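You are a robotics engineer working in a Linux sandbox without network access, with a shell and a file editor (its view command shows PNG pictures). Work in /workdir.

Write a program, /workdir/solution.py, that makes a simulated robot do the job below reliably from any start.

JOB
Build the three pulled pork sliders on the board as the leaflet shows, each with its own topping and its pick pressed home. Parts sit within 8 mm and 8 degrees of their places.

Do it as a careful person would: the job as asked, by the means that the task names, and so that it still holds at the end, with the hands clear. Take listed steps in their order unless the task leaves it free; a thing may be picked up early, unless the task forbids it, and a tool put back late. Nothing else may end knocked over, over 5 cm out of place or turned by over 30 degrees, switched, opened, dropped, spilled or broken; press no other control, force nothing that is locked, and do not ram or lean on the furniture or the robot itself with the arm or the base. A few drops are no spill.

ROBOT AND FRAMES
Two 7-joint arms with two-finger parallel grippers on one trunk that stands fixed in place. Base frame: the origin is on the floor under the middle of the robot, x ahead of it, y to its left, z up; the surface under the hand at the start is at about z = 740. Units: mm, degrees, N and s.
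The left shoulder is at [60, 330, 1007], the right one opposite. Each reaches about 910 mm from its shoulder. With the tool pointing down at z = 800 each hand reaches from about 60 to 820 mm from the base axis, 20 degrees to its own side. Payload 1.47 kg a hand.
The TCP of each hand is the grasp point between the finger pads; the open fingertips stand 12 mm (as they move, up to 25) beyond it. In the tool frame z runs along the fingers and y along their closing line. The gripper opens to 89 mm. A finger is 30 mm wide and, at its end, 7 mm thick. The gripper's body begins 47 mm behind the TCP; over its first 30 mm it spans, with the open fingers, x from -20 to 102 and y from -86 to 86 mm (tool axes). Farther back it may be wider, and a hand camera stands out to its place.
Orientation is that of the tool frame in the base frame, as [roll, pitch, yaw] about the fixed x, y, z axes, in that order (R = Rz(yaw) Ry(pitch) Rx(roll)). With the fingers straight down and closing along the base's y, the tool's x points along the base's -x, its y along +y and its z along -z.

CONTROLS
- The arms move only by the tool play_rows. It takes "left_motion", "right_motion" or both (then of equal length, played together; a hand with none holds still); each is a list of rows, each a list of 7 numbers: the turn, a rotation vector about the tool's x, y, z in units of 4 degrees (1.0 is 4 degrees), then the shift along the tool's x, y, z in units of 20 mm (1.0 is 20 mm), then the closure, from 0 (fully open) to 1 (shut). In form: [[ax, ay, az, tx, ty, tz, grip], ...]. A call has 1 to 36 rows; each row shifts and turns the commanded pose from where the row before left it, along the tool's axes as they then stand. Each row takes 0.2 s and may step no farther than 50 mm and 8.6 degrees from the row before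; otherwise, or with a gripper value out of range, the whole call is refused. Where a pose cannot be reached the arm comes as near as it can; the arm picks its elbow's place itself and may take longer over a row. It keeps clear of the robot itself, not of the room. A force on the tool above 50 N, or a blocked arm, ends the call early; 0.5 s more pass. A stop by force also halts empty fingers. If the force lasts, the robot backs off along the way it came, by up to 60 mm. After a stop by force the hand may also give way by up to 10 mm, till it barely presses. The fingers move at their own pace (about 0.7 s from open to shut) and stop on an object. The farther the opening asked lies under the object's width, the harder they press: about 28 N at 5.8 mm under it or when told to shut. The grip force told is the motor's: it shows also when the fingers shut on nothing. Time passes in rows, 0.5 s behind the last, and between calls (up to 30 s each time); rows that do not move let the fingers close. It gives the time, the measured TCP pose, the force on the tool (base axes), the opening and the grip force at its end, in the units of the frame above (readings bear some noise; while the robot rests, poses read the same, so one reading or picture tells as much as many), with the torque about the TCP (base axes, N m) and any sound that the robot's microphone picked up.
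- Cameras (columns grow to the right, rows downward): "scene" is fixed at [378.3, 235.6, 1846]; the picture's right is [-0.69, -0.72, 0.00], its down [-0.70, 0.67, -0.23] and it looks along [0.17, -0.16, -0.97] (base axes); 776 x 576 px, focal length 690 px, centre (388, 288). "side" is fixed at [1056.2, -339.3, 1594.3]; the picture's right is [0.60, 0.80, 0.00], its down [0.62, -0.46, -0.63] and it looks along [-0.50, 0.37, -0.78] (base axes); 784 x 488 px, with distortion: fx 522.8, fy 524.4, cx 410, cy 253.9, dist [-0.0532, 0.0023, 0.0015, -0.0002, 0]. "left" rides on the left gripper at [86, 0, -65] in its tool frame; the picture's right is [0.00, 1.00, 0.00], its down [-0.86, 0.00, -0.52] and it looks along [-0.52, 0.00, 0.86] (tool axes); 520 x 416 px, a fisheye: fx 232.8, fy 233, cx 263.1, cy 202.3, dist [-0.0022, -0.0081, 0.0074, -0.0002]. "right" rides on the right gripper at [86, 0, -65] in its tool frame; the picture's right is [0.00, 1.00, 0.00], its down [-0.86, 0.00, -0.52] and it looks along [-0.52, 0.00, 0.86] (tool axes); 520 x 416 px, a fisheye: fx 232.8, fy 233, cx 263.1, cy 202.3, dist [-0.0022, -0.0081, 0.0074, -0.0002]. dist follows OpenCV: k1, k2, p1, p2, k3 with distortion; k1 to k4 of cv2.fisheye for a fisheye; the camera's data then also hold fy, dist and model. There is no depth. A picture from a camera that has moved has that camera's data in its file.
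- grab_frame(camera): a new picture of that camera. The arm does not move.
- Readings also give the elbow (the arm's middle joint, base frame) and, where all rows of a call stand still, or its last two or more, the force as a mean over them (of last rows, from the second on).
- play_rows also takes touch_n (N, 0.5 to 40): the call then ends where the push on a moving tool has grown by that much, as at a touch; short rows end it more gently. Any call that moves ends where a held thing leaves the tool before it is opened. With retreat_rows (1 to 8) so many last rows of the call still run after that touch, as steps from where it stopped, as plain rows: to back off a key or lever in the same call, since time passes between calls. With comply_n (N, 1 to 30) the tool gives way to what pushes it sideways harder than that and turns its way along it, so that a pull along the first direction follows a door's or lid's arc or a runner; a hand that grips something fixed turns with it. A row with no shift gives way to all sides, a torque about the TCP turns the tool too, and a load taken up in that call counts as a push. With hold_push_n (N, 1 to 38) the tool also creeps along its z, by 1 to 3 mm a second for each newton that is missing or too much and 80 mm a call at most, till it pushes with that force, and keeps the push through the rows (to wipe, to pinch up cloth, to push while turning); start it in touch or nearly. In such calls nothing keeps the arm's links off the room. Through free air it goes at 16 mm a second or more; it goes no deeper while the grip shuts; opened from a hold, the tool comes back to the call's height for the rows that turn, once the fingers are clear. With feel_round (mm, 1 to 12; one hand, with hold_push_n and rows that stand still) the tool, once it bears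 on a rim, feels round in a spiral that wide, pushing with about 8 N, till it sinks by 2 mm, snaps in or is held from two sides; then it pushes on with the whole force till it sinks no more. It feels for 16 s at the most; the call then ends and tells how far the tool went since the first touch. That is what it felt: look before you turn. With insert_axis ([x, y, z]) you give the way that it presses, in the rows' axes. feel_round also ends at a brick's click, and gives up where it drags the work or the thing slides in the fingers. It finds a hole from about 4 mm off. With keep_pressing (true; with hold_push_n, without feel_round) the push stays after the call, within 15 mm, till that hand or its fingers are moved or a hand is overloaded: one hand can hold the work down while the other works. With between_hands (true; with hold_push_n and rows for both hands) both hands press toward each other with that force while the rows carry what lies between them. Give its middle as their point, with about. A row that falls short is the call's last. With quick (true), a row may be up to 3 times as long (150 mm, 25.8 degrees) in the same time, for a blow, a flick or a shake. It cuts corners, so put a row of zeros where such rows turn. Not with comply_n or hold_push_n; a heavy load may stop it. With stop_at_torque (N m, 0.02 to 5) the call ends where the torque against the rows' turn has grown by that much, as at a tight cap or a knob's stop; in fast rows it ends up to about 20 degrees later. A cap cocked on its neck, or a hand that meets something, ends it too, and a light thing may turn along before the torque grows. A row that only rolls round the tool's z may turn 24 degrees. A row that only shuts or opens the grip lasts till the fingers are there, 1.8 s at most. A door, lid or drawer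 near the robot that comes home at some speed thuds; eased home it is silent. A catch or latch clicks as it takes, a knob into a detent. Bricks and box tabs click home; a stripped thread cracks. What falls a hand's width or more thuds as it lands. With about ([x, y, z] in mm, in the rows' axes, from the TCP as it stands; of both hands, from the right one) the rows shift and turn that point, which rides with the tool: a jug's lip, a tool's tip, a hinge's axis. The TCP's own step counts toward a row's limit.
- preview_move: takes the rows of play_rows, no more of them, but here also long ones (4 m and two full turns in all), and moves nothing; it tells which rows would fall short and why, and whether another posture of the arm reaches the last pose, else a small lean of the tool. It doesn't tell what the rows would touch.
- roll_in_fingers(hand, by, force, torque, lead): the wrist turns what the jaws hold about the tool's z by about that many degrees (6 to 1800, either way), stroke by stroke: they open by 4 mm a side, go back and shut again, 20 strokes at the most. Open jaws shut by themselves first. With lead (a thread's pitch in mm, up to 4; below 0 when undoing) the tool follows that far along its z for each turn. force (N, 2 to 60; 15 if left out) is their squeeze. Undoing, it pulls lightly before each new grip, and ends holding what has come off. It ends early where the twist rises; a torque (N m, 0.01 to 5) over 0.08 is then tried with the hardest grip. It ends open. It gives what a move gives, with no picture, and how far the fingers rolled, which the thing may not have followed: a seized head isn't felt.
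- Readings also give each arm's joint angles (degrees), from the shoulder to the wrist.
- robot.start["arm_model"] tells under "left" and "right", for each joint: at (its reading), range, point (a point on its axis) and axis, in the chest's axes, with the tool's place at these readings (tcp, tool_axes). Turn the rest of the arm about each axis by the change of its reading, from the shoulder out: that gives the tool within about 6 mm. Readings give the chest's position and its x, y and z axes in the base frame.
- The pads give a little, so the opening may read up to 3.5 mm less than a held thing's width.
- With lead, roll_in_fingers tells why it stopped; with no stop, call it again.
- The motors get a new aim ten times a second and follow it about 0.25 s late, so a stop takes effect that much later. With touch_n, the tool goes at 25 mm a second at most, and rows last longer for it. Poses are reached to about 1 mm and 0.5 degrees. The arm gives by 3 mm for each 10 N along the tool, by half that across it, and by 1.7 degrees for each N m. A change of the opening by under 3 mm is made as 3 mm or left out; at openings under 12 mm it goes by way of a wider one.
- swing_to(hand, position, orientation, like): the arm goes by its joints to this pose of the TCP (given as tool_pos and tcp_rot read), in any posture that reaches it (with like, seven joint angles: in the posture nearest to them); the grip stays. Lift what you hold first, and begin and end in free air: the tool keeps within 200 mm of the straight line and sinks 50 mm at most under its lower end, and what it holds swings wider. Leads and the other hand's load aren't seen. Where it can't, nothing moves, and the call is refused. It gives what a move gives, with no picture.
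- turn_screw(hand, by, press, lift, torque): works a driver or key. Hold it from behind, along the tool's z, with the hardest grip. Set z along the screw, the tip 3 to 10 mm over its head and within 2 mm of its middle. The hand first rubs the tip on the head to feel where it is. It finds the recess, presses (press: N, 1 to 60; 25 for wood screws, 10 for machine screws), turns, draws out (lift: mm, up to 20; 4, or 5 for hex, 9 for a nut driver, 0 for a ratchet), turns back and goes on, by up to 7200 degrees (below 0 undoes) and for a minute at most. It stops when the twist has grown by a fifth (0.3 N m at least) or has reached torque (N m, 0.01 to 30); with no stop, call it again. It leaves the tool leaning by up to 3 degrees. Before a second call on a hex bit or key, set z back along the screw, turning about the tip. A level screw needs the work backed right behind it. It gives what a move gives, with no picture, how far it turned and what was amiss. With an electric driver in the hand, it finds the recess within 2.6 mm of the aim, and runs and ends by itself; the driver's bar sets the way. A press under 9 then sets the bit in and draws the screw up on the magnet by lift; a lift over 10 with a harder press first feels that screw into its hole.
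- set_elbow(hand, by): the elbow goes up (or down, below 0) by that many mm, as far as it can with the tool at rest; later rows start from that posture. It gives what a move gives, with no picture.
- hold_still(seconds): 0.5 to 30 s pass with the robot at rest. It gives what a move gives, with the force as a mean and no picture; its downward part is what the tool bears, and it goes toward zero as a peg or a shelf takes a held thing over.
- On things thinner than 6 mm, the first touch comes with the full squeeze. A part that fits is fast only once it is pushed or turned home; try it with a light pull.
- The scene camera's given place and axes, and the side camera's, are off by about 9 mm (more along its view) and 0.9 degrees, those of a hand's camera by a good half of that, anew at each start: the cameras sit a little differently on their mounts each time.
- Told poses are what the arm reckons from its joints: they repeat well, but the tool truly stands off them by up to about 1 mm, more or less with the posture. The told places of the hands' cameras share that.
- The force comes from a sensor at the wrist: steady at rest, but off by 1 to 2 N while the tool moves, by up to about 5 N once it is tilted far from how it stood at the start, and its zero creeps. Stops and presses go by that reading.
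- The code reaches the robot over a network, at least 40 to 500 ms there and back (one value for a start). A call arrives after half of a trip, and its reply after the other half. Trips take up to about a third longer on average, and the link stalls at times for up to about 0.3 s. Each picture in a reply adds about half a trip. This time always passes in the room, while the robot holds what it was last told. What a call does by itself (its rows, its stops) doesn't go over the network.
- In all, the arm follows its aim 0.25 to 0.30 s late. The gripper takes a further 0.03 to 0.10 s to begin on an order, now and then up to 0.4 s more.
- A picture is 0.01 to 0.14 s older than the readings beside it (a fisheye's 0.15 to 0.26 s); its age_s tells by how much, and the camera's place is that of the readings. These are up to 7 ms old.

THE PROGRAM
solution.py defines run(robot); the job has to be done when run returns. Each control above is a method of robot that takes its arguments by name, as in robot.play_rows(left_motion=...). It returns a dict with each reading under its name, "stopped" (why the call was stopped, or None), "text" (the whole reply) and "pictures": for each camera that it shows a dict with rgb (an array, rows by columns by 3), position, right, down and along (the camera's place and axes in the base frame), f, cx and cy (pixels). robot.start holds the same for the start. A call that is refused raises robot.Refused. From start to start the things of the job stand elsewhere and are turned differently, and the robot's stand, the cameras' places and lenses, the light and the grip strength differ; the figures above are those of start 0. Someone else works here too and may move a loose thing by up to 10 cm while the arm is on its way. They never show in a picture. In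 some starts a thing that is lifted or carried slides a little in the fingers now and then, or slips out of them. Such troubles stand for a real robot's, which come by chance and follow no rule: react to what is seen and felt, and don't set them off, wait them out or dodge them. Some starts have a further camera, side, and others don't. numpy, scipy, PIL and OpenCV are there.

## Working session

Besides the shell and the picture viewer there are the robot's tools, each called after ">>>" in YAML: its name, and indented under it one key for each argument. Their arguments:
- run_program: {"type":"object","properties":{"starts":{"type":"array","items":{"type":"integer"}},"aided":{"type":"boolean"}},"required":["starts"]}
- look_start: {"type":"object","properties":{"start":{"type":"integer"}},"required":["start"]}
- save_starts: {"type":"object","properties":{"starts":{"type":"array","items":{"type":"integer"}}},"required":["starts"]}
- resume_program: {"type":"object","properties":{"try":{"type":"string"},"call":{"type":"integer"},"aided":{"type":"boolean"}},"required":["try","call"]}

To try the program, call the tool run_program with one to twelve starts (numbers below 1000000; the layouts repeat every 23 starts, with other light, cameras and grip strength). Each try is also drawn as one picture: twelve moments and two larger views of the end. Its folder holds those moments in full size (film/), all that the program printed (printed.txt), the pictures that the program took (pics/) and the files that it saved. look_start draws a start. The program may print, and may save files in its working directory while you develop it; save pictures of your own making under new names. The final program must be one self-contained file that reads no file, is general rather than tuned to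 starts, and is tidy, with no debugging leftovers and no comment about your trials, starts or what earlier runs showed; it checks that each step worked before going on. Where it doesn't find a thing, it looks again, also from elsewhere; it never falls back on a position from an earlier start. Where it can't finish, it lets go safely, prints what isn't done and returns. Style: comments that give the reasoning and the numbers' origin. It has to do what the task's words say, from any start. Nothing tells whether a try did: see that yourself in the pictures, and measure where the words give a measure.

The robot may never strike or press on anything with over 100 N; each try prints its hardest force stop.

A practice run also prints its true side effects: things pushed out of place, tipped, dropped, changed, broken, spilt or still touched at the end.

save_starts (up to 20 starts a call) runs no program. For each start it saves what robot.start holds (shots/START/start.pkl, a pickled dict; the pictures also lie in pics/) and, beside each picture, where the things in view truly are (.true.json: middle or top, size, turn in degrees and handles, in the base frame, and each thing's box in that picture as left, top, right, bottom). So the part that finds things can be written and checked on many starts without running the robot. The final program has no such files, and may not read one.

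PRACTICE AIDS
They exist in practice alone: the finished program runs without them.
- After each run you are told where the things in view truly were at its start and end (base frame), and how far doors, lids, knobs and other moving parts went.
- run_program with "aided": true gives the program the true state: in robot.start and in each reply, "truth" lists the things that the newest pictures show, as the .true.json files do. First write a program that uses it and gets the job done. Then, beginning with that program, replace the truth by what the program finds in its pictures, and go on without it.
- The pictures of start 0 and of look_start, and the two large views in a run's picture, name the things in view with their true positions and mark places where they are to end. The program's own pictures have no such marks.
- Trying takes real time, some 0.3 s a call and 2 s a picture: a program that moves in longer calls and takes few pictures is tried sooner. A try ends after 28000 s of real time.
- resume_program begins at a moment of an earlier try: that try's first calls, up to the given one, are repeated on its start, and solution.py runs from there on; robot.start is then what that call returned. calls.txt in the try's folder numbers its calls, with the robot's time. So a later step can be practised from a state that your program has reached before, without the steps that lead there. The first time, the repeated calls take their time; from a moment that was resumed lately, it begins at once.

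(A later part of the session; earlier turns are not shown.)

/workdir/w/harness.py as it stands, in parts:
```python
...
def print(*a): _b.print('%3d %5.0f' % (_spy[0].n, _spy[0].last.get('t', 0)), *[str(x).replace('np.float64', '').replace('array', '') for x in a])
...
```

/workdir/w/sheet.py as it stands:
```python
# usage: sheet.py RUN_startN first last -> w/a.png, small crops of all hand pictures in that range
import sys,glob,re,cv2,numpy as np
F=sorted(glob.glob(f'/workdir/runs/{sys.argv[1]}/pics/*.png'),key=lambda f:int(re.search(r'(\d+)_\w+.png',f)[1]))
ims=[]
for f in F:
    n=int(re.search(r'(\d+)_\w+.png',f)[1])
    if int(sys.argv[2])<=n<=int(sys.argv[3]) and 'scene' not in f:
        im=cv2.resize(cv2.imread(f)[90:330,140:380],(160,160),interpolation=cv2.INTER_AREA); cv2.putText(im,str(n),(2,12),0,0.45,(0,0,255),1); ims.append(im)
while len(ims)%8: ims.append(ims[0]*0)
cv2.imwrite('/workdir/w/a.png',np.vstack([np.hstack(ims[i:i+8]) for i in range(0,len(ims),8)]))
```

```bash
cd /workdir && sed -n 900,1346p solution.py
```

```text
            return PICK_REST_Z
        around = at_height(foot, TABLE_Z) + (part.radius + 8) * SPOKES
        return TABLE_Z if view.shows(around, TABLE_HUE).mean() > 0.4 else DISH_Z

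    def settle(self, view, part, foot):
        """A height from pictures is good to a few mm, so the ground's is taken where the two agree."""
        level = self.ground(view, part, foot)
        return at_height(foot, level) if abs(foot[2] - level) < 7 else foot

    # -- finding room for the gripper

    def obstacles(self, but=None):
        """Rows of (x, y, radius, top) for the loose parts, the picks' holder and the sliders, but the one at but."""
        things = [(*foot[:2], part.radius, foot[2] + part.height) for part, foot in self.loose]
        things += [(*foot[:2], 28, HOLDER_Z) for part, foot in self.loose if part in PICKS]
        for index, stack in enumerate(self.stacks):
            site = self.site(index)
            if stack and (but is None or apart(site, but) > 30):
                things.append((*site[:2], BOTTOM.radius, site[2]))
                if stack[-1] in PICKS:
                    things.append((*site[:2], 9, site[2] + stack[-1].height - PICK_DEPTH))
        return np.array(things).reshape(-1, 4)

    def neighbours(self, part, foot, view=None):
        """The obstacles for a grasp. A dropped part may lie against anything, so those in the picture are added."""
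        things = self.obstacles(foot)
        level = view and self.ground(view, part, foot)
        if level not in (TABLE_Z, DISH_Z):
            return things
        points = grid(square(foot, 60), RIM_Z - 3, 4)
        taken, clearance = view.covered(points), apart(points, foot) - part.radius
        if level == DISH_Z:  # only the dish's rim, where it is in the fingers' sweep: they must not pinch it too
            taken &= ~binary_erosion(taken, border_value=1) & (clearance > -3) & (clearance < 17)
        else:
            taken &= clearance > 5
        return np.vstack([things, *[(x, y, 3, RIM_Z) for x, y, _ in points[taken]]])

    def merit(self, hand, part, foot, turn, things):
        """Rates a grasp that is turned from the arm's own direction by the room that the closing gripper has.

        6 of room is plenty, and a lack of the last 2 counts threefold. Turning costs a little; a failed way, much.
        """
        heading = hand.azimuth(foot) + turn
        sweep = np.vstack([underside(gap) for gap in np.linspace(2 * part.radius, opening(part), 3)])
        points = (grasp_pose(part, foot, heading) + sweep @ tool_axes(heading).T)[:, None]
        room = np.maximum(apart(points, things) - things[:, 2], points[..., 2] - things[:, 3]).min(initial=6)
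        failed = sum(apart(foot, place) < 20 and abs(heading - other) < 20 for place, other in self.blocked)
        return room + 2 * min(room - 2, 0) - abs(turn) / 30 - 12 * failed

    def choose_heading(self, hand, part, foot, view=None):
        things = self.neighbours(part, foot, view)
        turn = max(range(-75, 76, 15), key=lambda turn: self.merit(hand, part, foot, turn, things))
        return hand.azimuth(foot) + turn

    def free_spot(self, hand, stray):
        """A bare spot of the table near a stray part, at a reach where the tool can lean both ways."""
        view = hand.look_down(hand.shoulder + 420 * unit(0) + TABLE_Z * UP, HIGH_Z + 10)
        things = self.obstacles()
        own = 36 * (stray[2] == TABLE_Z)  # the stray part is no obstacle to itself
        offsets = grid((-150, 151, -60, 61), 0, 10)  # what the gripper sweeps; the part itself needs the middle 130

        def clutter(place):
            points = place + offsets[..., :2] @ unit(hand.azimuth(place) + np.array([0, 90]))
            taken = view.covered(points) & (apart(points, stray) > own)
            crowded = (apart(points[..., None, :], things) < things[:, 2] + 30).any(-1)
            weight = np.where(np.abs(offsets[..., 0]) < 65, 10, 1)
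            return (weight * taken + 10 * crowded).sum() + apart(place, stray) / 10

        return min((hand.shoulder + reach * unit(azimuth) + TABLE_Z * UP
                    for reach in (450, 480, 510) for azimuth in range(-56, 57, 4)), key=clutter)

    # -- picking up

    def hover(self, hand, part, foot, heading):
        """Brings the open fingers just over a part and takes the last picture before the grasp."""
        hand.asked_gap = opening(part)
        target = grasp_pose(part, foot, heading) + (32 if part in PICKS else part.height + 22) * UP
        shape = underside(hand.asked_gap) @ tool_axes(heading).T
        target[2] = max(target[2], clear_height(target, shape, self.obstacles(foot)))
        hand.travel(at_height(target, TRAVEL_Z), heading)
        if not hand.move(target):
            raise Trouble("the hand does not get over the " + part.name)
        return hand.look()

    def sight(self, hand, part, guess):
        """Locates a part from above and from close by. Gives (foot, heading) with the hand over it, or None."""
        for _ in range(3):
            above = hand.look_down(guess, short=20)
            area = square(guess, 170)  # the part may have been moved by 100
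            self.note(above, PARTS, area)
            foot = self.take_nearest(part, guess, 30)
            if foot is None:
                self.note(above, [part], area, LEVELS[:0:-1])
                foot = self.take_nearest(part, guess, 150)
            if foot is None:
                return None
            moved, guess = apart(foot, guess) > 30, foot
            if moved:
                continue
            fix = measure(above, part, foot, 3)
            if fix and part not in PICKS and abs(fix.swell) > 1:  # what looks larger lies nearer the camera
                foot = foot + (above.position - foot - eye_level(part) * UP) * fix.swell / (part.radius + fix.swell)
            # Nothing lies lower than its ground, and the hand must not go down as if it did.
            foot = slide(above, part, foot, max(foot[2], self.ground(above, part, foot)))
            heading = self.choose_heading(hand, part, self.settle(above, part, foot), above)
            close = self.hover(hand, part, foot, heading)
            fix = measure(close, part, foot, max(4, part.radius // 4))
            if fix is None:
                continue
            point, miss = triangulate(part, [(above, foot), (close, fix.foot)])
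            level = self.settle(above, part, point)[2]
            if miss < 2.5 and point[2] > TABLE_Z - 10:  # else the part has moved between the two pictures
                return slide(close, part, fix.foot, level), heading
        return None

    def grasp(self, hand, part, foot, heading, tilt=TILT, narrowing=0):
        """Goes down by touch and closes. A slanting part is narrower between the fingers, by narrowing."""
        if not hand.move(grasp_pose(part, foot, heading, tilt), heading, tilt, step=4, touch_n=4):
            self.give_up_grasp(part, foot, heading, "met something beside")
        caught = False
        for tighter in (0, 0, 0, 3):  # the fingers may need a while to come to rest; 3 is their smallest step
            hand.set_gap(part.squeeze - narrowing - (0 if caught or part in PICKS else tighter))
            # Too wide for a pick's head, or too hard for food: something else is between the fingers as well.
            caught = hand.gap > 17 if part in PICKS else hand.grip_force > DENT_FORCE
            if hand.holds() and hand.grip_force > 0.8 and not (caught or hand.stopped):
                hand.load = Load(part, hand.axes.T @ (foot - hand.position), foot, heading)
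                return
        self.give_up_grasp(part, foot, heading, "got no clean hold of")

    def give_up_grasp(self, part, foot, heading, why):
        self.blocked.append((foot, heading))
        self.strays[part] = foot
        raise Trouble("the fingers %s the %s" % (why, part.name))

    def fetch(self, part, site):
        """Finds and grips a part, with a hand that also reaches the site. Gives that hand."""
        for guess in self.candidates(part, site):
            hand = self.take_hand(guess, site)
            hand.asked_gap = opening(part)
            sighting = self.sight(hand, part, guess)
            if sighting:
                self.grasp(hand, part, *sighting)
                return hand
        self.strays[part] = site  # the next attempt searches for one that does not lie flat
        raise Trouble("no %s is found" % part.name)

    # -- carrying and setting down

    def check_load(self, hand, arrived=True):
        for _ in range(3):
            if not hand.holds():
                hand.set_gap(hand.asked_gap)  # so light a grip can read as none for a moment: read it again at rest
        if not hand.holds():
            raise Trouble("the %s slipped out of the fingers" % hand.load.part.name)
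        if not arrived:
            self.blocked.append((hand.load.source, hand.load.heading))  # the same grasp would meet the same joint limit
            raise Trouble("the %s did not get to its place" % hand.load.part.name)

    def carry(self, hand, foot, heading, tilt=TILT, hang=0):
        """Carries the load no higher than the things on the way ask, so that a slip is only a short fall.

        hang is how far a slanting load reaches down below its foot.
        """
        part, held = hand.load[:2]
        things = self.obstacles()
        shape = np.vstack([underside(hand.gap), held + (part.radius * SPOKES[::4] - hang * UP) @ hand.axes])
        target = foot - tool_axes(heading, tilt) @ held
        floor = (HOLDER_Z if part in PICKS else BOARD_Z) + 7 + hang - (hand.axes @ held)[2]
        poses = [(hand.position, hand.axes)] + hand.route(at_height(target, hand.position[2]), heading, tilt, 25)
        heights = [max(floor, clear_height(position, shape @ axes.T, things)) for position, axes in poses]
        heights[-1] = max(heights[-1], target[2])
        heights = maximum_filter1d(heights, 3)  # up a step early and down a step late, as the arm cuts corners
        path = [(at_height(position, z), axes) for (position, axes), z in zip(poses, heights)]
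        self.check_load(hand, hand.follow(path))

    def present(self, hand, index):
        """Holds the load just short of its slider, where one picture shows the load, the slider and the board."""
        part, stack = hand.load.part, self.stacks[index]
        short = 35 if part in PICKS else 62  # the load's radius and the slider's, and a little more
        for inspected in (False, True):
            heading = self.choose_heading(hand, part, self.site(index) - PICK_DEPTH * (part in PICKS) * UP)
            self.carry(hand, self.site(index) + 12 * UP - short * unit(heading), heading)
            view = hand.look()
            board = fit_board(view, self.board)
            if board is not None:
                self.board = board
                below = self.see_layer(view, index, -1, 8) if stack else None
                if not stack or below and apart(below.foot, self.site(index)) < ALLOWED + 1:
                    break
            if not inspected:  # the board or the layer below is not where it was: look from above
                self.inspect(hand, index)
                self.check_load(hand)
        return view

    def lower(self, hand, foot):
        """Sets the load down. It is let go 1.5 above its place or at a touch, so that it presses no dent."""
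        target = foot - hand.axes @ hand.load.held
        self.check_load(hand, hand.move(at_height(target, hand.position[2]), step=25))
        self.check_load(hand, hand.move(target + 10 * UP, step=15))
        hand.move(target + 1.5 * UP, step=2, touch_n=4)
        self.release(hand)

    def release(self, hand):
        hand.set_gap(opening(hand.load.part) - 2)
        hand.load = None

    # -- getting a dropped part back

    def find_tumbled(self, part, guess):
        """Searches near guess, then everywhere. Gives (hand, view, centre, axis) of a stray part, or None."""
        # A bun bottom's underside has the hue of a bun top, so the tops are left out for it, too.
        taken = [foot + waist(kind) * UP for kind, foot in self.loose if kind is part or (part, kind) == (BOTTOM, TOP)]
        taken += [self.site(index, stack.index(part)) + waist(part) * UP
                  for index, stack in enumerate(self.stacks) if part in stack]
        for view in chain([self.take_hand(guess).look_down(guess, short=20)], self.surveys()):
            from_scene = view.position[2] > 1500
            found = spot_tumbled(view, part, WORK_AREA if from_scene else square(view.position, 220), taken)
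            if found and found[2] > 0.42:  # a true part scores 0.45 to 0.8, a mere patch of its hue about 0.3
                # One view leaves the height and the sense of the lean open; views from three sides settle them.
                hand = self.take_hand(found[0])
                aside = 70 * unit(hand.azimuth(found[0]) + 90)
                views = [hand.look_down(found[0] + k * aside, short=short)
                         for k, short in ((-1, 0), (0, 90), (1, 0), (0, 15))]
                centre, axis, score = fit_tumbled(views, part, found[0])
                if score > 0.42:
                    return hand, views[-1], centre, axis
        return None

    def tip(self, hand, centre, place, tilt, lean):
        """Takes the part gripped at centre to place, turns the tool to tilt and stands the part down, so leaning."""
        part, held = hand.load.part, (centre - hand.position) @ hand.axes
        self.check_load(hand, hand.move(hand.position + 30 * UP, step=15))
        above = place + 55 * UP  # room for the part and the fingers to turn
        self.carry(hand, above, hand.azimuth(place), hand.tilt, 20)
        hand.move(above - tool_axes(hand.heading, tilt) @ held, tilt=tilt)
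        self.check_load(hand)
        hand.move(place + (centre_height(part, lean) - 0.5) * UP - hand.axes @ held, step=4, touch_n=3)

    def lay_flat(self, view, part, centre, axis):
        """Grips a leaning part across its level diameter and lays it on a free spot. Gives where it then lies."""
        downhill = np.degrees(np.arctan2(axis[1], axis[0]))
        things = self.neighbours(part, centre, view)
        options = []
        for hand in self.hands:
            for skew in (0, -15, 15, -30, 30, -45, 45):  # off that diameter, where there is no room on it
                turn = (downhill + skew - hand.azimuth(centre) + 90) % 180 - 90
                closing = unit(hand.azimuth(centre) + turn + 90)
                slant = closing @ axis
                sag = part.radius * abs(normalised(closing - slant * axis)[2])  # of the lower finger's point of touch
                foot = at_height(centre, max(centre[2] - sag - waist(part) - 1, TABLE_Z))
                narrowing = max(2 * part.radius - 2 * centre_height(part, np.degrees(np.arccos(slant))), 0)
                awkward = abs(skew) / 6 + max(abs(turn) - 70, 0) / 2 + hand.strain(foot, 700) / 10
                options.append((self.merit(hand, part, foot, turn, things) - awkward,
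                                hand, foot, hand.azimuth(foot) + turn, narrowing))
        hand, foot, heading, narrowing = max(options, key=lambda option: option[0])[1:]
        # The tool undoes as much of the lean as it can near the table; the part falls the rest of the way.
        lean = np.degrees(np.arctan2(-axis @ unit(heading), axis[2]))
        lean += 180 * (lean < -70)
        tilt = np.clip(TILT - lean, -20, 60)
        self.clear_for(hand)
        place = self.free_spot(hand, foot)
        self.hover(hand, part, foot, heading)
        self.grasp(hand, part, foot, heading, narrowing=narrowing)
        self.tip(hand, centre, place, tilt, lean + tilt - TILT)
        self.release(hand)
        return place

    def turn_over(self, hand, part, foot, heading):
        """Turns a part that lies face down, on a free spot. Gives about where it then lies.

        Near the table the tool can only turn from a tilt of 60 to one of -30. That stands the part on its edge; a push
        by its radius then leans it over its foot, so that it falls face up.
        """
        place = self.free_spot(hand, foot)
        self.hover(hand, part, foot, heading)
        self.grasp(hand, part, foot, heading)
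        self.carry(hand, place + 15 * UP, hand.azimuth(place), hang=10)
        self.lower(hand, place)
        self.strays[part] = place
        hand.rise(HIGH_Z)
        hand.swing(hand.position, hand.heading)  # the wrist needs its whole range now
        self.hover(hand, part, place, hand.heading)
        self.grasp(hand, part, place, hand.heading, 60)
        self.tip(hand, place + part.height / 2 * UP, place, -30, 90)
        hand.follow([(hand.position + push * unit(hand.heading) - press * UP, hand.axes)
                     for push, press in np.linspace((0, 2), (28, 4), 8)])
        self.release(hand)
        return place + 35 * unit(hand.heading)

    def recover(self, part):
        """Gets a stray part to lie flat and face up. Gives its foot, or None if there is no such part."""
        for _ in range(5):
            found = self.find_tumbled(part, self.strays[part])
            if found is None:
                return None
            hand, view, centre, axis = found
            foot = centre - waist(part) * UP
            level = self.ground(view, part, foot)
            # The height is fitted better than the lean: a part that is as low as a flat one cannot lean much.
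            resting = foot[2] < level + 6 or abs(centre[2] - (level + part.height - waist(part))) < 4
            if axis[2] < np.cos(np.radians(25 if resting else 12)):
                self.strays[part] = self.lay_flat(view, part, centre, axis)
                continue
            foot = at_height(foot, level) if resting else foot
            heading = self.choose_heading(hand, part, foot, view)
            view = self.hover(hand, part, foot, heading)
            if face_up(view, part, foot):
                return foot
            if part is BOTTOM and find_hole(view, foot) is not None:
                self.loose.append((TOP, foot))  # not the stray at all, but a bun top
            else:
                self.strays[part] = self.turn_over(hand, part, foot, heading)
        raise Trouble("the %s does not come to lie face up" % part.name)

    def put_back(self, hand):
        """Returns the load to where it came from, or to a free spot if that was on the board."""
        part, _, source, heading = hand.load
        self.strays[part] = source
        try:
            if source[2] > RIM_Z and part not in PICKS:
                source = self.strays[part] = self.free_spot(hand, source)
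                heading = hand.azimuth(source)
            self.carry(hand, source + 30 * UP, heading)
            self.lower(hand, source)
        except Trouble:
            if hand.holds():  # no way there: go straight down until the load rests on something
                hand.move(hand.position - 200 * UP, step=4, touch_n=3)

    def let_go(self, hand):
        """Leaves the hand empty, open and in free air, and notes where to look for what it had."""
        if hand.load and hand.holds():
            self.put_back(hand)
        if hand.load:
            self.strays[hand.load.part] = hand.position + hand.axes @ hand.load.held
            self.release(hand)
        if hand.asked_gap < hand.gap + 5 and hand.position[2] < TRAVEL_Z - 10:
            hand.set_gap(min(hand.gap + 14, FULL_GAP))
        hand.rise(TRAVEL_Z)

    # -- the leaflet's steps

    def seat(self, part, index):
        """Lays one layer on a slider."""
        hand = self.fetch(part, self.site(index))
        view = self.present(hand, index)
        reckoned = hand.position + hand.axes @ hand.load.held
        fix = measure(view, part, reckoned, 9)
        # Between the fingers the part is measured to 2.5 only, so anything beyond that is a slide in the grip.
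        if fix and fix.support > 0.7 and apart(fix.foot, reckoned) > 3:
            hand.load = hand.load._replace(held=hand.axes.T @ (fix.foot - hand.position))
        self.lower(hand, self.site(index))
        self.stacks[index].append(part)
        self.inspect(hand, index)

    def enter_hole(self, hand, hole):
        """Feels for the hole with the pick's point. Gives the TCP's place for the point at the hole's mouth."""
        held, heading = hand.load.held * [1, 0, 1], hand.heading  # the fingers have centred the pick between them
        for ahead, aside in ((0, 0), (3, 0), (-3, 0), (0, 3), (0, -3), (6, 0), (-6, 0)):
            mouth = hole + ahead * unit(heading) + aside * unit(heading + 90) - hand.axes @ held
            self.check_load(hand, hand.move(at_height(mouth, hand.position[2]), step=20))
            hand.move(mouth + 8 * UP, step=10)
            hand.move(mouth - 8 * UP, step=1, touch_n=2.5)  # far too light to dent the crown
            if mouth[2] - hand.position[2] > 6:
                return mouth
            hand.move(hand.position + 6 * UP)
        raise Trouble("the %s does not find the hole" % hand.load.part.name)

    def press_home(self, hand, mouth):
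        """Pushes the pick straight down and tells whether it is home. It is heard to snap in at 9 to 13 N."""
        hand.heard, rest = "", hand.force[2]
        hand.move(at_height(mouth, min(mouth[2] - PICK_DEPTH + 3, hand.position[2])), step=2, touch_n=4)
        # The arm gives by 3 mm for 10 N, so a step of 1.5 adds 5 N at the most. It may not follow so small a step.
        for step in [1.5] * 15 + [2.5] * 10:
            push, depth = hand.force[2] - rest, mouth[2] - hand.position[2]
            if hand.heard or push > 16 or depth > PICK_DEPTH + 10:
                break
            hand.play([*hand.steps([(at_height(mouth, hand.position[2] - step), hand.axes)]), STILL])
        return bool(hand.heard) or push > 16 and depth > PICK_DEPTH

    def pin(self, part, index):
        """Presses a slider's pick home."""
        hand = self.fetch(part, self.site(index))
        hole = at_height(hand.load.source, self.site(index)[2])
        if apart(hole, self.site(index)) < 10:  # an earlier attempt has left the pick standing in the bun
            mouth = hand.position + hole - hand.load.source
        else:
            self.check_load(hand, hand.move(hand.position + (HOLDER_Z - PICK_REST_Z + 5) * UP, step=6))
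            view = self.present(hand, index)
            bun = self.see_layer(view, index, -1, 8)
            hole = bun and find_hole(view, bun.foot)
            if hole is None:
                raise Trouble("the bun's hole is not seen")
            mouth = self.enter_hole(hand, hole)
        home = self.press_home(hand, mouth)
        self.release(hand)
        if not home:
            self.strays[part] = hole
            raise Trouble("the %s did not snap home" % part.name)
        self.stacks[index].append(part)
        self.inspect(hand, index)

    def missing(self):
        """The steps still to do, in the leaflet's order. The far slider comes first, to reach over no higher one."""
        order = range(3) if self.board is None else np.argsort(-ring_centres(self.board)[:, 0])
        return [(parts[index], index) for layer, parts in enumerate(LAYERS + [PICKS])
                for index in order if len(self.stacks[index]) <= layer]

    def prepare(self):
        for hand in self.hands:
            hand.swing(*hand.parking_pose())
        self.find_board()

    def build(self):
        """Does the next missing step until none is left and a last look confirms it. A step gets seven attempts."""
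        self.prepare()
        setbacks = []
        while True:
            step = next(iter(self.missing()), None)
            try:
                if step is None:
                    for index in range(3):
                        self.inspect(self.take_hand(self.site(index)), index)
                    return
                (self.pin if step[0] in PICKS else self.seat)(*step)
            except (Trouble, self.robot.Refused) as trouble:
                print("Setback: %s." % trouble)
                for hand in self.hands:
                    self.let_go(hand)
                setbacks.append(step)
                if setbacks.count(step) == 7:
                    raise


def run(robot):
    job = Job(robot)
    try:
        job.build()
        print("The three sliders are built.")
    except (Trouble, robot.Refused) as trouble:
        left = ["the %s of slider %d" % (part.name, index + 1) for part, index in job.missing()]
        print("Stopped: %s. Not done: %s." % (trouble, ", ".join(left) or "the last check"))
    for hand in job.hands:
        try:
            job.let_go(hand)
            hand.park()
        except (Trouble, robot.Refused) as trouble:
            print("The %s hand is not parked: %s." % (hand.side, trouble))
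```

```bash
cd /workdir && cat runs/077_start332/printed.txt; sed -n 105,200p runs/077_start332/calls.txt | cut -c1-200; cat mk.sh; ls w; cat w/pics.py
```

```text
Setback: the pulled pork of slider 3 is not in its place.
Setback: the fingers met something beside the pulled pork.
Setback: the fingers met something beside the pulled pork.
Setback: the pulled pork of slider 3 is not in its place.
Setback: the fingers met something beside the pulled pork.
Setback: the fingers met something beside the pulled pork.
Setback: the fingers met something beside the pulled pork.
Stopped: the fingers met something beside the pulled pork. Not done: the pulled pork of slider 3, the coleslaw of slider 1, the pickle of slider 2, the onion of slider 3, the bun top of slider 1, the bun top of slider 2, the bun top of slider 3, the yellow pick of slider 1, the green pick of slider 2, the purple pick of slider 3.
105 188.2 s play_rows
106 188.5 s grab_frame
107 192.0 s play_rows
108 193.4 s play_rows
109 197.9 s play_rows
110 198.2 s grab_frame
111 200.2 s play_rows
112 201.4 s play_rows
113 203.5 s play_rows
114 205.0 s play_rows
115 206.6 s play_rows
116 208.1 s play_rows
117 208.4 s grab_frame
118 211.9 s play_rows
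119 212.2 s grab_frame
120 213.9 s play_rows
121 215.6 s play_rows
122 216.0 s grab_frame
123 219.4 s play_rows
124 221.0 s play_rows
125 226.2 s play_rows
126 226.5 s grab_frame
127 228.4 s play_rows
128 229.7 s play_rows
129 231.8 s play_rows
130 233.2 s play_rows
131 234.9 s play_rows
132 236.4 s play_rows
133 236.7 s grab_frame
134 238.2 s play_rows
135 238.5 s grab_frame
136 242.0 s play_rows
137 242.3 s grab_frame
138 244.1 s play_rows
139 244.5 s grab_frame
140 246.3 s play_rows
141 246.7 s grab_frame
142 248.3 s play_rows
143 248.6 s grab_frame
144 254.0 s play_rows
145 256.2 s play_rows
146 256.5 s grab_frame
147 260.1 s play_rows
148 261.8 s play_rows
149 262.1 s grab_frame
150 265.9 s play_rows
151 267.4 s play_rows
152 269.3 s play_rows
153 273.8 s play_rows
154 277.5 s play_rows
155 277.8 s grab_frame
156 281.0 s play_rows
157 281.4 s grab_frame
158 283.3 s play_rows
159 283.6 s grab_frame
160 285.4 s play_rows
161 285.7 s grab_frame
162 287.3 s play_rows
163 287.6 s grab_frame
164 292.9 s play_rows
165 295.2 s play_rows
166 295.5 s grab_frame
167 299.2 s play_rows
168 300.8 s play_rows
169 301.1 s grab_frame
170 303.9 s play_rows
171 305.3 s play_rows
172 307.0 s play_rows
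173 311.4 s play_rows
174 315.1 s play_rows
175 315.4 s grab_frame
176 321.2 s play_rows
177 325.0 s play_rows
178 325.3 s grab_frame
179 327.2 s play_rows
180 327.5 s grab_frame
181 329.4 s play_rows
182 329.7 s grab_frame
183 331.3 s play_rows
184 331.7 s grab_frame
185 334.8 s play_rows
186 336.3 s play_rows
187 336.6 s grab_frame
188 338.2 s play_rows
189 339.7 s play_rows
190 340.0 s grab_frame
191 344.4 s play_rows
192 348.1 s play_rows
193 348.5 s grab_frame
194 350.3 s play_rows
195 351.8 s play_rows
196 352.1 s grab_frame
197 356.4 s play_rows
198 357.8 s play_rows
199 359.6 s play_rows
200 359.9 s grab_frame
#!/bin/bash
# ./mk.sh -> development build with harness;  ./mk.sh final -> clean file
cd /workdir; cat w/p1.py w/p2.py w/p3.py > w/sol.py
if [ "$1" = final ]; then grep -v '# DBG$' w/sol.py > solution.py; else cat w/sol.py w/harness.py > solution.py; fi
python3 -m py_compile solution.py && python3 -m pyflakes solution.py 2>/dev/null
true
a.png
a318.png
a321.png
col.pkl
col.py
e1.py
e2.py
e3.py
e4.py
e5.py
e6.py
e7.py
fin.py
final_v1.py
final_v2.py
g1.py
harness.py
jo.py
judge.py
leaf3.png
leaf4.png
leafs.png
lib.py
m0.png
m1.png
m1.py
m2.png
mont.py
mounts.py
o1.txt
o2.txt
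ok.py
old
p1.bak
p1.py
p2.bak
p2.py
p2_before_unwind.py
p3.bak
p3.py
p3_before_ground.py
pics.py
res.py
rim.py
rim2.py
sheet.py
show.py
slip.py
sol.py
solA.py
solB.py
t1.py
t10.py
t11.py
t12.py
t13.py
t14.py
t15.py
t16.py
t17.py
t2.py
t3.py
t4.py
t5.py
t6.py
t7.py
t8.py
t9.py
tl.py
v1.py
v2.py
v3.py
v4.py
vis.py
x.py
x1.py
x2.py
x3.py
x4.py
x5.py
x6.py
x7.py
x8.py
x9.py
# usage: pics.py RUN_startN n1 n2 ... -> w/a.png (crops of the program's pictures by call number)
import sys,glob,cv2,numpy as np
ims=[]
for n in sys.argv[2:]:
    f=glob.glob(f'/workdir/runs/{sys.argv[1]}/pics/{int(n):03d}_*.png')[0]
    im=cv2.imread(f)
    im=im[60:360,110:410] if im.shape[1]==520 else cv2.resize(im,(300,300))
    im=cv2.resize(im,(400,400),interpolation=cv2.INTER_CUBIC); cv2.putText(im,f.split('/')[-1],(5,18),0,0.6,(0,0,255),2); ims.append(im)
while len(ims)%3: ims.append(ims[0]*0)
cv2.imwrite('/workdir/w/a.png',np.vstack([np.hstack(ims[i:i+3]) for i in range(0,len(ims),3)]))
```

```bash
cd /workdir && python3 w/sheet.py 077_start332 100 330 && cp w/a.png w/a332.png; python3 w/sheet.py 077_start333 100 230 && cp w/a.png w/a333.png
```

```text
(no output)
```

View /workdir/w/a332.png

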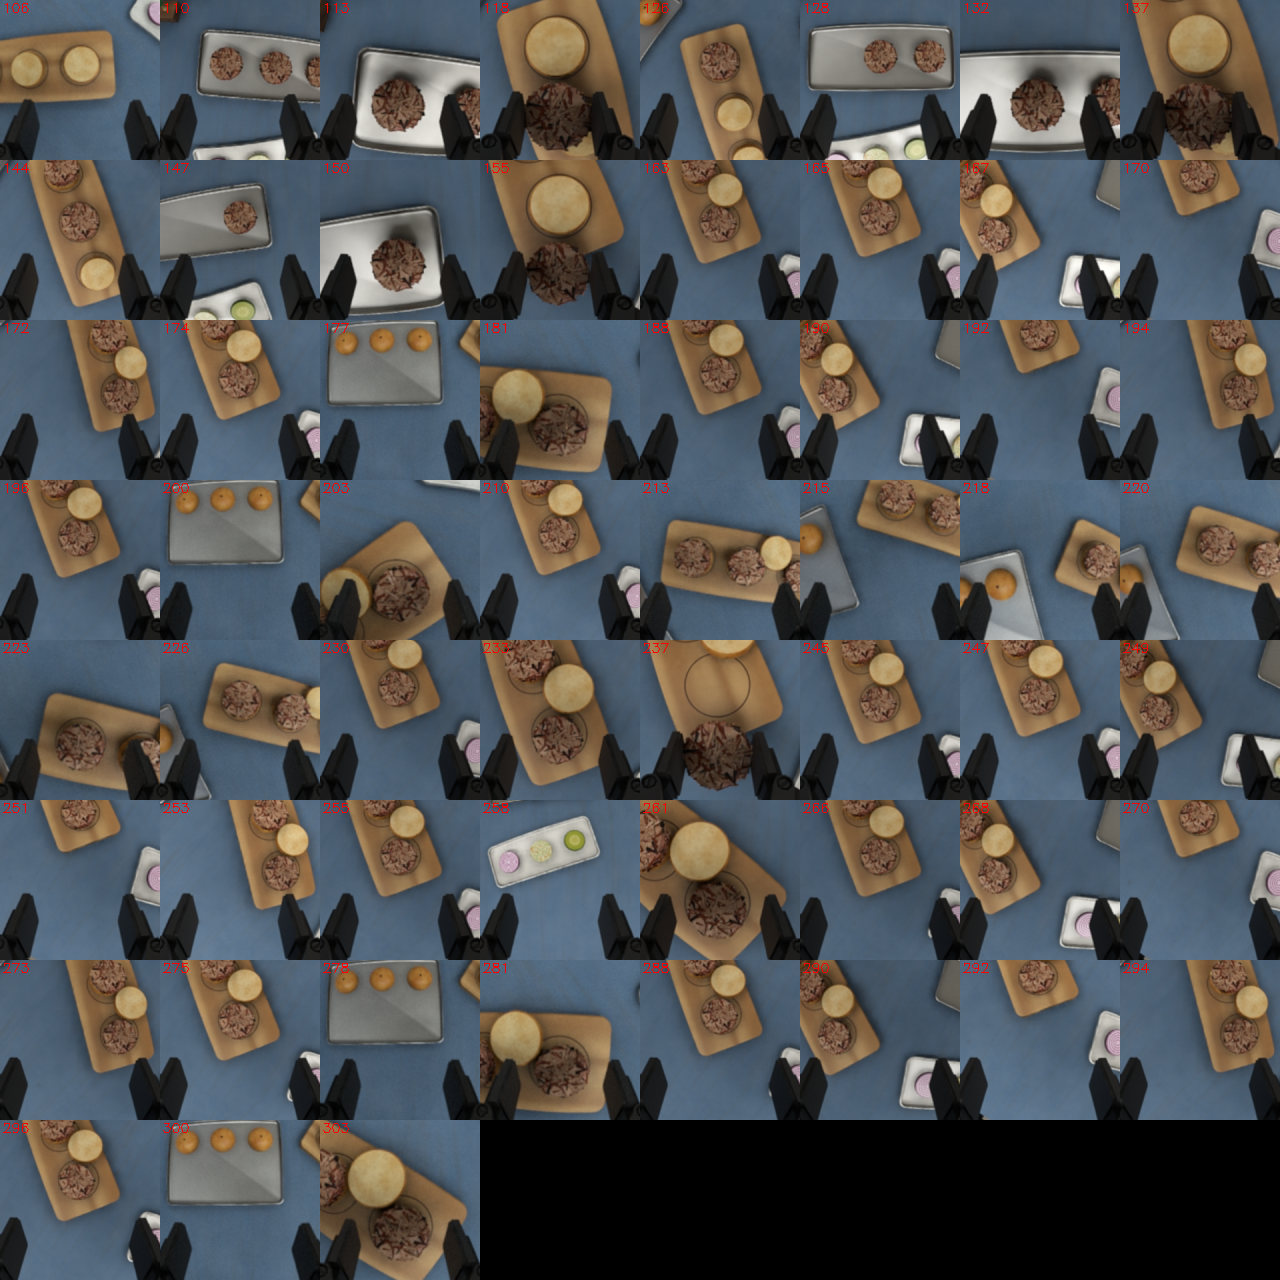

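View /workdir/w/a333.png

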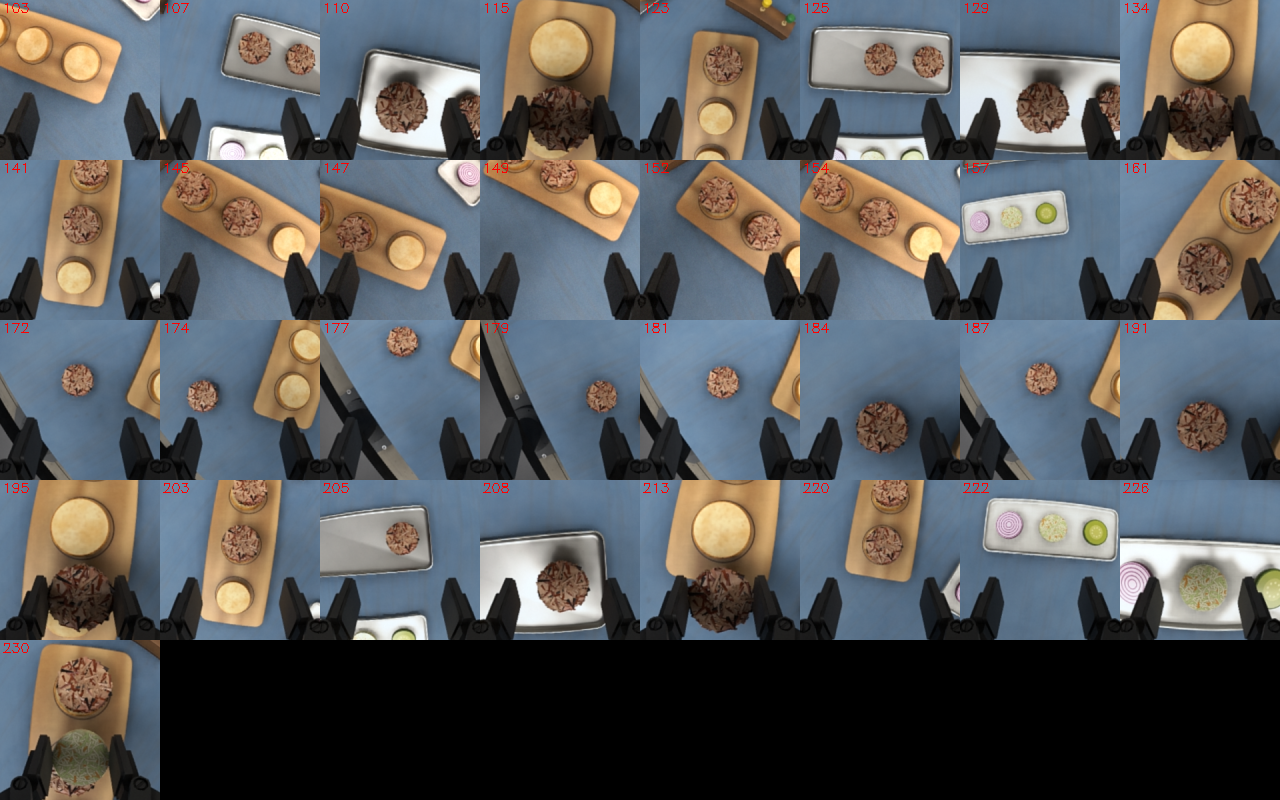

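```bash
cd /workdir && python3 w/pics.py 077_start332 118 137 155 150 163 237; cat w/harness.py; cat w/mounts.py; cat slipmk.sh; cat w/slip.py; grep -n "DBG" w/p*.py | grep -v before | cut -c1-220
```

```text
# ---- development harness
import pickle as _pickle, builtins as _b, traceback as _tb
_run = run
class _Spy:
    def __init__(s, r):
        s.r = r; s.start = r.start; s.Refused = r.Refused; s.data = []; s.last = r.start; s.n = 0; s.known = [dict(t) for t in r.start.get('truth', [])]
    def __getattr__(s, name):
        def call(**k):
            s.n += 1
            try: rep = getattr(s.r, name)(**k)
            except s.Refused as e: print('   !! refused', name, str(e)[:200]); raise
            if name == 'grab_frame':
                (cam, p), = rep['pictures'].items(); p = dict(p); p['rgb'] = cv2.imencode('.png', p['rgb'])[1]
                import sys; f = sys._getframe(1); tag = []
                while f and len(tag) < 4: tag.append(f.f_code.co_name); f = f.f_back
                h = [h for h in _job[0].hands if h.side == cam]
                s.data.append(dict(tag=tag, n=s.n, cam=cam, pic=p, truth=rep.get('truth', []), mount=h[0].mount if h else None, board=_job[0].board, stacks=[[q.name for q in st] for st in _job[0].stacks],
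                                   state=dict(position=h[0].position, axes=h[0].axes, gap=h[0].gap, force=h[0].grip_force, joints=h[0].joints) if h else None))
                for t in rep.get('truth', []):
                    same = [k for k in s.known if k['name'] == t['name']]
                    d = [np.linalg.norm(np.subtract(k['centre'], t['centre'])) for k in same]
                    if not d or min(d) > 2.5:
                        inhand = h and h[0].holds() and np.linalg.norm(t['centre'] - h[0].position) < 60
                        if d: print('   ~', 'held' if inhand else 'AT', t['name'], t['centre'], 'tilt', t['tilt'], 'pic', len(s.data) - 1)
                        if not inhand: s.known.append(t)
            elif name != 'preview_move':
                s.last = rep
                for l in rep['text'].split('\n'):
                    if (':' not in l[:22] or l.startswith('heard')) and 'allow' not in l: print('   >>', l[:75], *[(rep[h + '_finger_gap'], rep[h + '_finger_force'], rep[h + '_tool_pos']) for h in ('left', 'right') if h + '_motion' in k and 'stopped' in l])
            return rep
        return call
_job = []; _spy = []
_init = Job.__init__
def _init2(self, robot): _job.append(self); _init(self, robot)
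Job.__init__ = _init2
def print(*a): _b.print('%3d %5.0f' % (_spy[0].n, _spy[0].last.get('t', 0)), *[str(x).replace('np.float64', '').replace('array', '') for x in a])
def run(robot):
    np.set_printoptions(precision=1, suppress=True, linewidth=200)
    _spy.append(_Spy(robot))
    try: _run(_spy[0])
    finally:
        _pickle.dump(_spy[0].data, open('data.pkl', 'wb'))
        print('mounts', [None if h.mount is None else [round(float(x), 2) for x in h.mount] for h in _job[0].hands])
        _b.print(' ' * 4000 + '.')
# recompute the mounts of an unaided run from its saved pictures; build a resume program
import sys,glob,json,re,cv2,numpy as np,pickle,base64,subprocess
sys.path.insert(0,'/workdir/w'); subprocess.run(['/workdir/mk.sh']); from sol import *
run,call=sys.argv[1],int(sys.argv[2]); stacks=eval(sys.argv[3])
def load(f):
    j=json.load(open(f)); j['rgb']=cv2.imread(f[:-4]+'png')[...,::-1]; return j
F=sorted(glob.glob(f'/workdir/runs/{run}/pics/*.json'),key=lambda f:int(re.search(r'(\d+)_\w+.json',f)[1]))
F=[f for f in F if '/000_' not in f]
board=spot_board(View(load([f for f in F if 'scene' in f][0])))-[0,0,180]; mounts={}
for side in ('right','left'):
    V=[View(load(f)) for f in F if side in f.split('/')[-1]][:6]
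    board=fit_board(V[0],board); mounts[side],board=calibrate(V[1:],[fit_board(v,board) for v in V[1:]])
S=pickle.load(open(f"/workdir/shots/{run.split('start')[1]}/start.pkl",'rb'))
st=dict(board=board.tolist(),stacks=stacks,mounts=[mounts['left'].tolist(),mounts['right'].tolist()],model=S['arm_model'],chest=S['chest position'],call=call)
src=open('/workdir/w/res.py').read(); tpl=src[src.index("f'''")+4:src.index("'''+(open")]
open('/workdir/solution.py','a').write(tpl.replace('{base64.b64encode(pickle.dumps(st))!r}',repr(base64.b64encode(pickle.dumps(st))))+(open(sys.argv[4]).read() if len(sys.argv)>4 else ''))
#!/bin/bash
cd /workdir; ./mk.sh; cat w/slip.py >> solution.py; echo "$1" >> solution.py

# ---- development only: let parts fall on the way to the board
import random as _random
_rng = _random.Random(); _done = set(); _present = Job.present; _play = Hand.play; _arm = []
def _present2(self, hand, index):
    part = hand.load.part; key = (part.name, index)
    if not _done: _rng.seed(int(self.board[0] * 1000) + SEED); _done.add(0)
    if key not in _done and part in KINDS and _rng.random() < CHANCE: _arm.append(_rng.uniform(*SPAN))
    _done.add(key)
    return _present(self, hand, index)
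def _play2(self, steps, **options):
    if not _arm: return _play(self, steps, **options)
    steps = list(steps); cut = max(2, int(_arm.pop() * (len(steps) - 1)))
    rows = [[*map(float, s), 1 - (self.asked_gap + (14 if i >= cut else 0)) / FULL_GAP] for i, s in enumerate(steps[:cut + 2])]
    print('INJECT', self.load.part.name, cut, len(steps))
    self.read(self.robot.play_rows(**{self.side + '_motion': rows}))
    self.set_gap(self.asked_gap)
Job.present = _present2; Hand.play = _play2
w/p1.py:293:    print("  calibrated", len(miss), np.percentile(miss, [50, 90]).round(2).tolist(), solution.round(2).tolist())  # DBG
w/p1.py:434:    print("  grain %.3f" % grain[core].std())  # DBG
w/p2.py:110:            if not self.stopped: print("  short", self.position - position, miss, self.joints)  # DBG
w/p3.py:141:                print("  inspect", index, stack[layer].name, (fix.foot - self.site(index))[:2].round(1), "swell %.1f support %.2f" % fix[1:])  # DBG
w/p3.py:316:            print("  found", part.name, point.round(1), "on", level, "miss %.1f swell %.1f support %.2f" % (miss, fix.swell, fix.support))  # DBG
w/p3.py:331:                print("  grip", hand.gap, hand.grip_force, hand.force)  # DBG
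w/p3.py:334:            print("  settling", hand.gap, hand.grip_force)  # DBG
w/p3.py:395:                print("  below", below and ((below.foot - self.site(index))[:2].round(1), round(below.swell, 1), round(below.support, 2)))  # DBG
w/p3.py:399:                print("  site in doubt", board)  # DBG
w/p3.py:434:                print("  tumbled", centre, "lean %.0f towards %.0f score %.2f" % (np.degrees(np.arccos(axis[2])), np.degrees(np.arctan2(axis[1], axis[0])), score))  # DBG
w/p3.py:474:        print("  laying flat", hand.side, "turn %.0f skew %.0f lean %.0f" % (heading - hand.azimuth(foot), (heading - downhill + 90) % 180 - 90, lean))  # DBG
w/p3.py:559:        print("  held", fix and ((fix.foot - reckoned) @ tool_axes(hand.heading, 0), round(fix.swell, 1), round(fix.support, 2)), hand.gap, hand.grip_force)  # DBG
w/p3.py:575:            print("  poke", hole.round(1), ahead, aside, (mouth - hand.position).round(1), hand.force)  # DBG
w/p3.py:591:            print("    step", hand.force, (mouth - hand.position).round(1))  # DBG
w/p3.py:592:        print("  pressed", hand.heard, hand.force, rest, (mouth - hand.position).round(1))  # DBG
```

View /workdir/w/a.png

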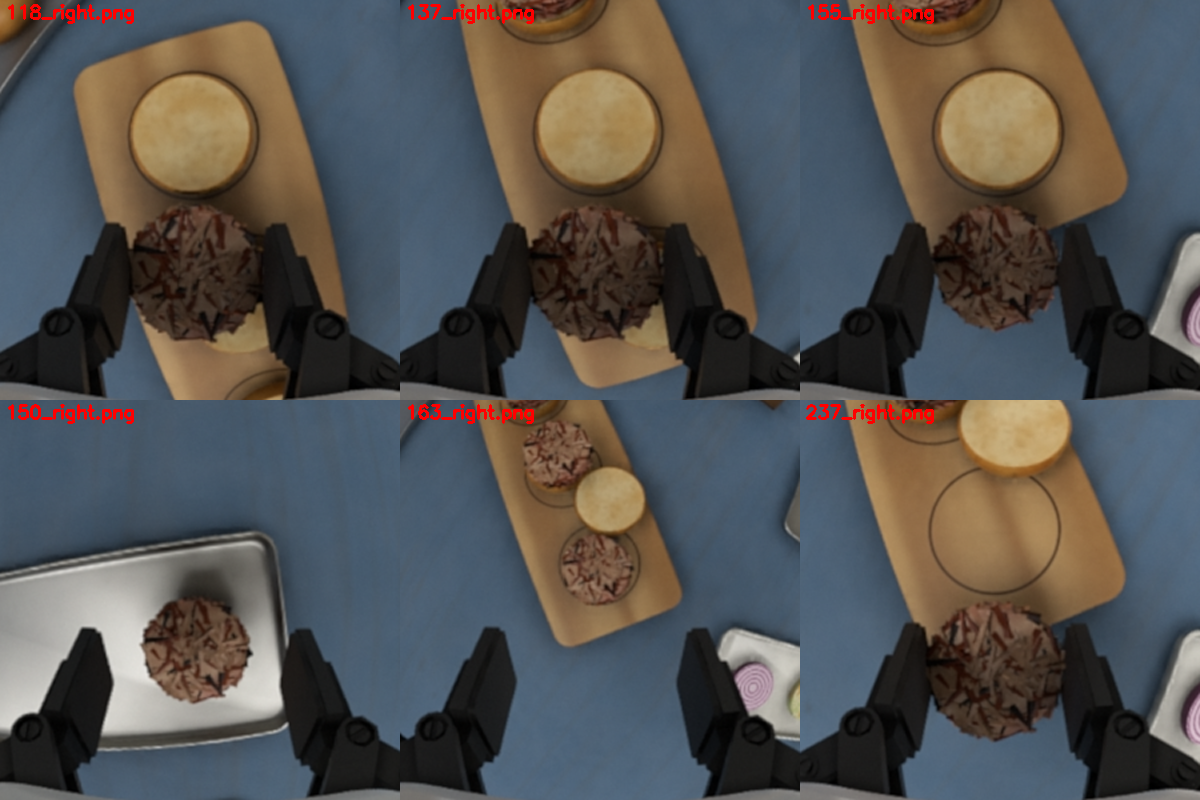

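```bash
cd /workdir && cat > w/peek.py <<'EOF'
import numpy as np
def run(robot):
    s = robot.start
    for side in ('right',):
        print(s[side+'_tool_pos'], s[side+'_tcp_rot'], s[side+'_finger_gap'], s[side+'_finger_force'], s[side+'_wrist_force'], s['stopped'])
        r = robot.grab_frame(camera=side)
        for t in r.get('truth', []):
            if t['name'].startswith(('pulled', 'bun bottom')): print('  ', t['name'], t['centre'], t.get('tilt'))
EOF
cp w/peek.py solution.py
```

```text
(no output)
```

>>> resume_program:
  try: "077_start332"
  call: 125
  aided: true

```text
start 332: the program ran to its end; ended at 227 s after 1 calls; force stops 0; side effects: ws pork2 is still touched; picture: runs/078_start332/film.png
truly, at the start (base frame, mm): slider board middle [558.0, 47.0, 749.0], turned 56.0 degrees; bun bottom middle [501.0, 457.0, 752.0], turned -88.0 degrees; pulled pork portion middle [702.0, -194.0, 753.0], turned -85.0 degrees; coleslaw portion middle [520.0, -286.0, 749.0], turned -72.0 degrees; bun top middle [595.0, 460.0, 757.0], turned -88.0 degrees; bun bottom middle [503.0, 372.0, 752.0], turned -88.0 degrees; pulled pork portion middle [710.0, -279.0, 753.0], turned -85.0 degrees; pickle slice middle [544.0, -360.0, 749.0], turned -72.0 degrees; bun top middle [597.0, 375.0, 757.0], turned -88.0 degrees; bun bottom middle [506.0, 287.0, 752.0], turned -88.0 degrees; pulled pork portion middle [718.0, -363.0, 753.0], turned -85.0 degrees; onion slice middle [496.0, -212.0, 749.0], turned -72.0 degrees; bun top middle [600.0, 290.0, 757.0], turned -88.0 degrees; yellow pick middle [783.0, -20.0, 777.0], turned -89.0 degrees; green pick middle [783.0, -65.0, 777.0], turned -89.0 degrees; purple pick middle [782.0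, 25.0, 777.0], turned -89.0 degrees
truly, at the end (base frame, mm): slider board middle [558.0, 47.0, 749.0], turned 56.0 degrees; bun bottom middle [508.0, -27.0, 766.0], turned -145.0 degrees; pulled pork portion middle [608.0, 119.0, 783.0], turned -59.0 degrees; coleslaw portion middle [520.0, -286.0, 749.0], turned -72.0 degrees; bun top middle [595.0, 460.0, 757.0], turned -88.0 degrees; bun bottom middle [558.0, 46.0, 766.0], turned -125.0 degrees; pulled pork portion middle [558.0, 45.0, 783.0], turned -54.0 degrees; pickle slice middle [544.0, -360.0, 749.0], turned -72.0 degrees; bun top middle [597.0, 375.0, 757.0], turned -88.0 degrees; bun bottom middle [606.0, 119.0, 766.0], turned -103.0 degrees; pulled pork portion middle [456.0, -61.0, 783.0], turned -45.0 degrees; onion slice middle [496.0, -212.0, 749.0], turned -72.0 degrees; bun top middle [600.0, 290.0, 757.0], turned -88.0 degrees; yellow pick middle [783.0, -20.0, 777.0], turned -89.0 degrees; green pick middle [783.0, -65.0, 777.0], turned -89.0 degrees; purple pick middle [782.0, 25.0, 777.0], turned -89.0 degrees
[454.5, -62.2, 814.5] [179.5, -30.2, 34.6] 51.4 4.5 [0.0, -1.0, -0.7] None
   bun bottom [508.0, -27.0, 766.0] 0
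   pulled pork portion [608.0, 119.0, 783.0] 0
   bun bottom [558.0, 46.0, 766.0] 0
   pulled pork portion [558.0, 45.0, 783.0] 0
   bun bottom [606.0, 119.0, 766.0] 0
   pulled pork portion [456.0, -62.0, 783.0] 1
```

>>> resume_program:
  try: "077_start332"
  call: 127
  aided: true

```text
start 332: the program ran to its end; ended at 229 s after 1 calls; force stops 0; side effects: ws pork2 is still touched; picture: runs/079_start332/film.png
truly, at the start (base frame, mm): slider board middle [558.0, 47.0, 749.0], turned 56.0 degrees; bun bottom middle [501.0, 457.0, 752.0], turned -88.0 degrees; pulled pork portion middle [702.0, -194.0, 753.0], turned -85.0 degrees; coleslaw portion middle [520.0, -286.0, 749.0], turned -72.0 degrees; bun top middle [595.0, 460.0, 757.0], turned -88.0 degrees; bun bottom middle [503.0, 372.0, 752.0], turned -88.0 degrees; pulled pork portion middle [710.0, -279.0, 753.0], turned -85.0 degrees; pickle slice middle [544.0, -360.0, 749.0], turned -72.0 degrees; bun top middle [597.0, 375.0, 757.0], turned -88.0 degrees; bun bottom middle [506.0, 287.0, 752.0], turned -88.0 degrees; pulled pork portion middle [718.0, -363.0, 753.0], turned -85.0 degrees; onion slice middle [496.0, -212.0, 749.0], turned -72.0 degrees; bun top middle [600.0, 290.0, 757.0], turned -88.0 degrees; yellow pick middle [783.0, -20.0, 777.0], turned -89.0 degrees; green pick middle [783.0, -65.0, 777.0], turned -89.0 degrees; purple pick middle [782.0, 25.0, 777.0], turned -89.0 degrees
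truly, at the end (base frame, mm): slider board middle [558.0, 47.0, 749.0], turned 56.0 degrees; bun bottom middle [554.0, -4.0, 766.0], turned -155.0 degrees; pulled pork portion middle [608.0, 119.0, 783.0], turned -59.0 degrees; coleslaw portion middle [520.0, -286.0, 749.0], turned -72.0 degrees; bun top middle [595.0, 460.0, 757.0], turned -88.0 degrees; bun bottom middle [562.0, 53.0, 766.0], turned -118.0 degrees; pulled pork portion middle [562.0, 51.0, 783.0], turned -47.0 degrees; pickle slice middle [544.0, -360.0, 749.0], turned -72.0 degrees; bun top middle [597.0, 375.0, 757.0], turned -88.0 degrees; bun bottom middle [606.0, 119.0, 766.0], turned -103.0 degrees; pulled pork portion middle [505.0, -28.0, 783.0], turned -45.0 degrees; onion slice middle [496.0, -212.0, 749.0], turned -72.0 degrees; bun top middle [600.0, 290.0, 757.0], turned -88.0 degrees; yellow pick middle [783.0, -20.0, 777.0], turned -89.0 degrees; green pick middle [783.0, -65.0, 777.0], turned -89.0 degrees; purple pick middle [782.0, 25.0, 777.0], turned -89.0 degrees
[503.5, -28.8, 814.2] [-179.9, -30.1, 34.3] 51.4 4.5 [0.0, -1.2, -0.7] None
   bun bottom [554.0, -4.0, 766.0] 0
   pulled pork portion [608.0, 119.0, 783.0] 0
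   bun bottom [562.0, 53.0, 766.0] 0
   pulled pork portion [562.0, 51.0, 783.0] 0
   bun bottom [606.0, 119.0, 766.0] 0
   pulled pork portion [505.0, -28.0, 783.0] 0
```

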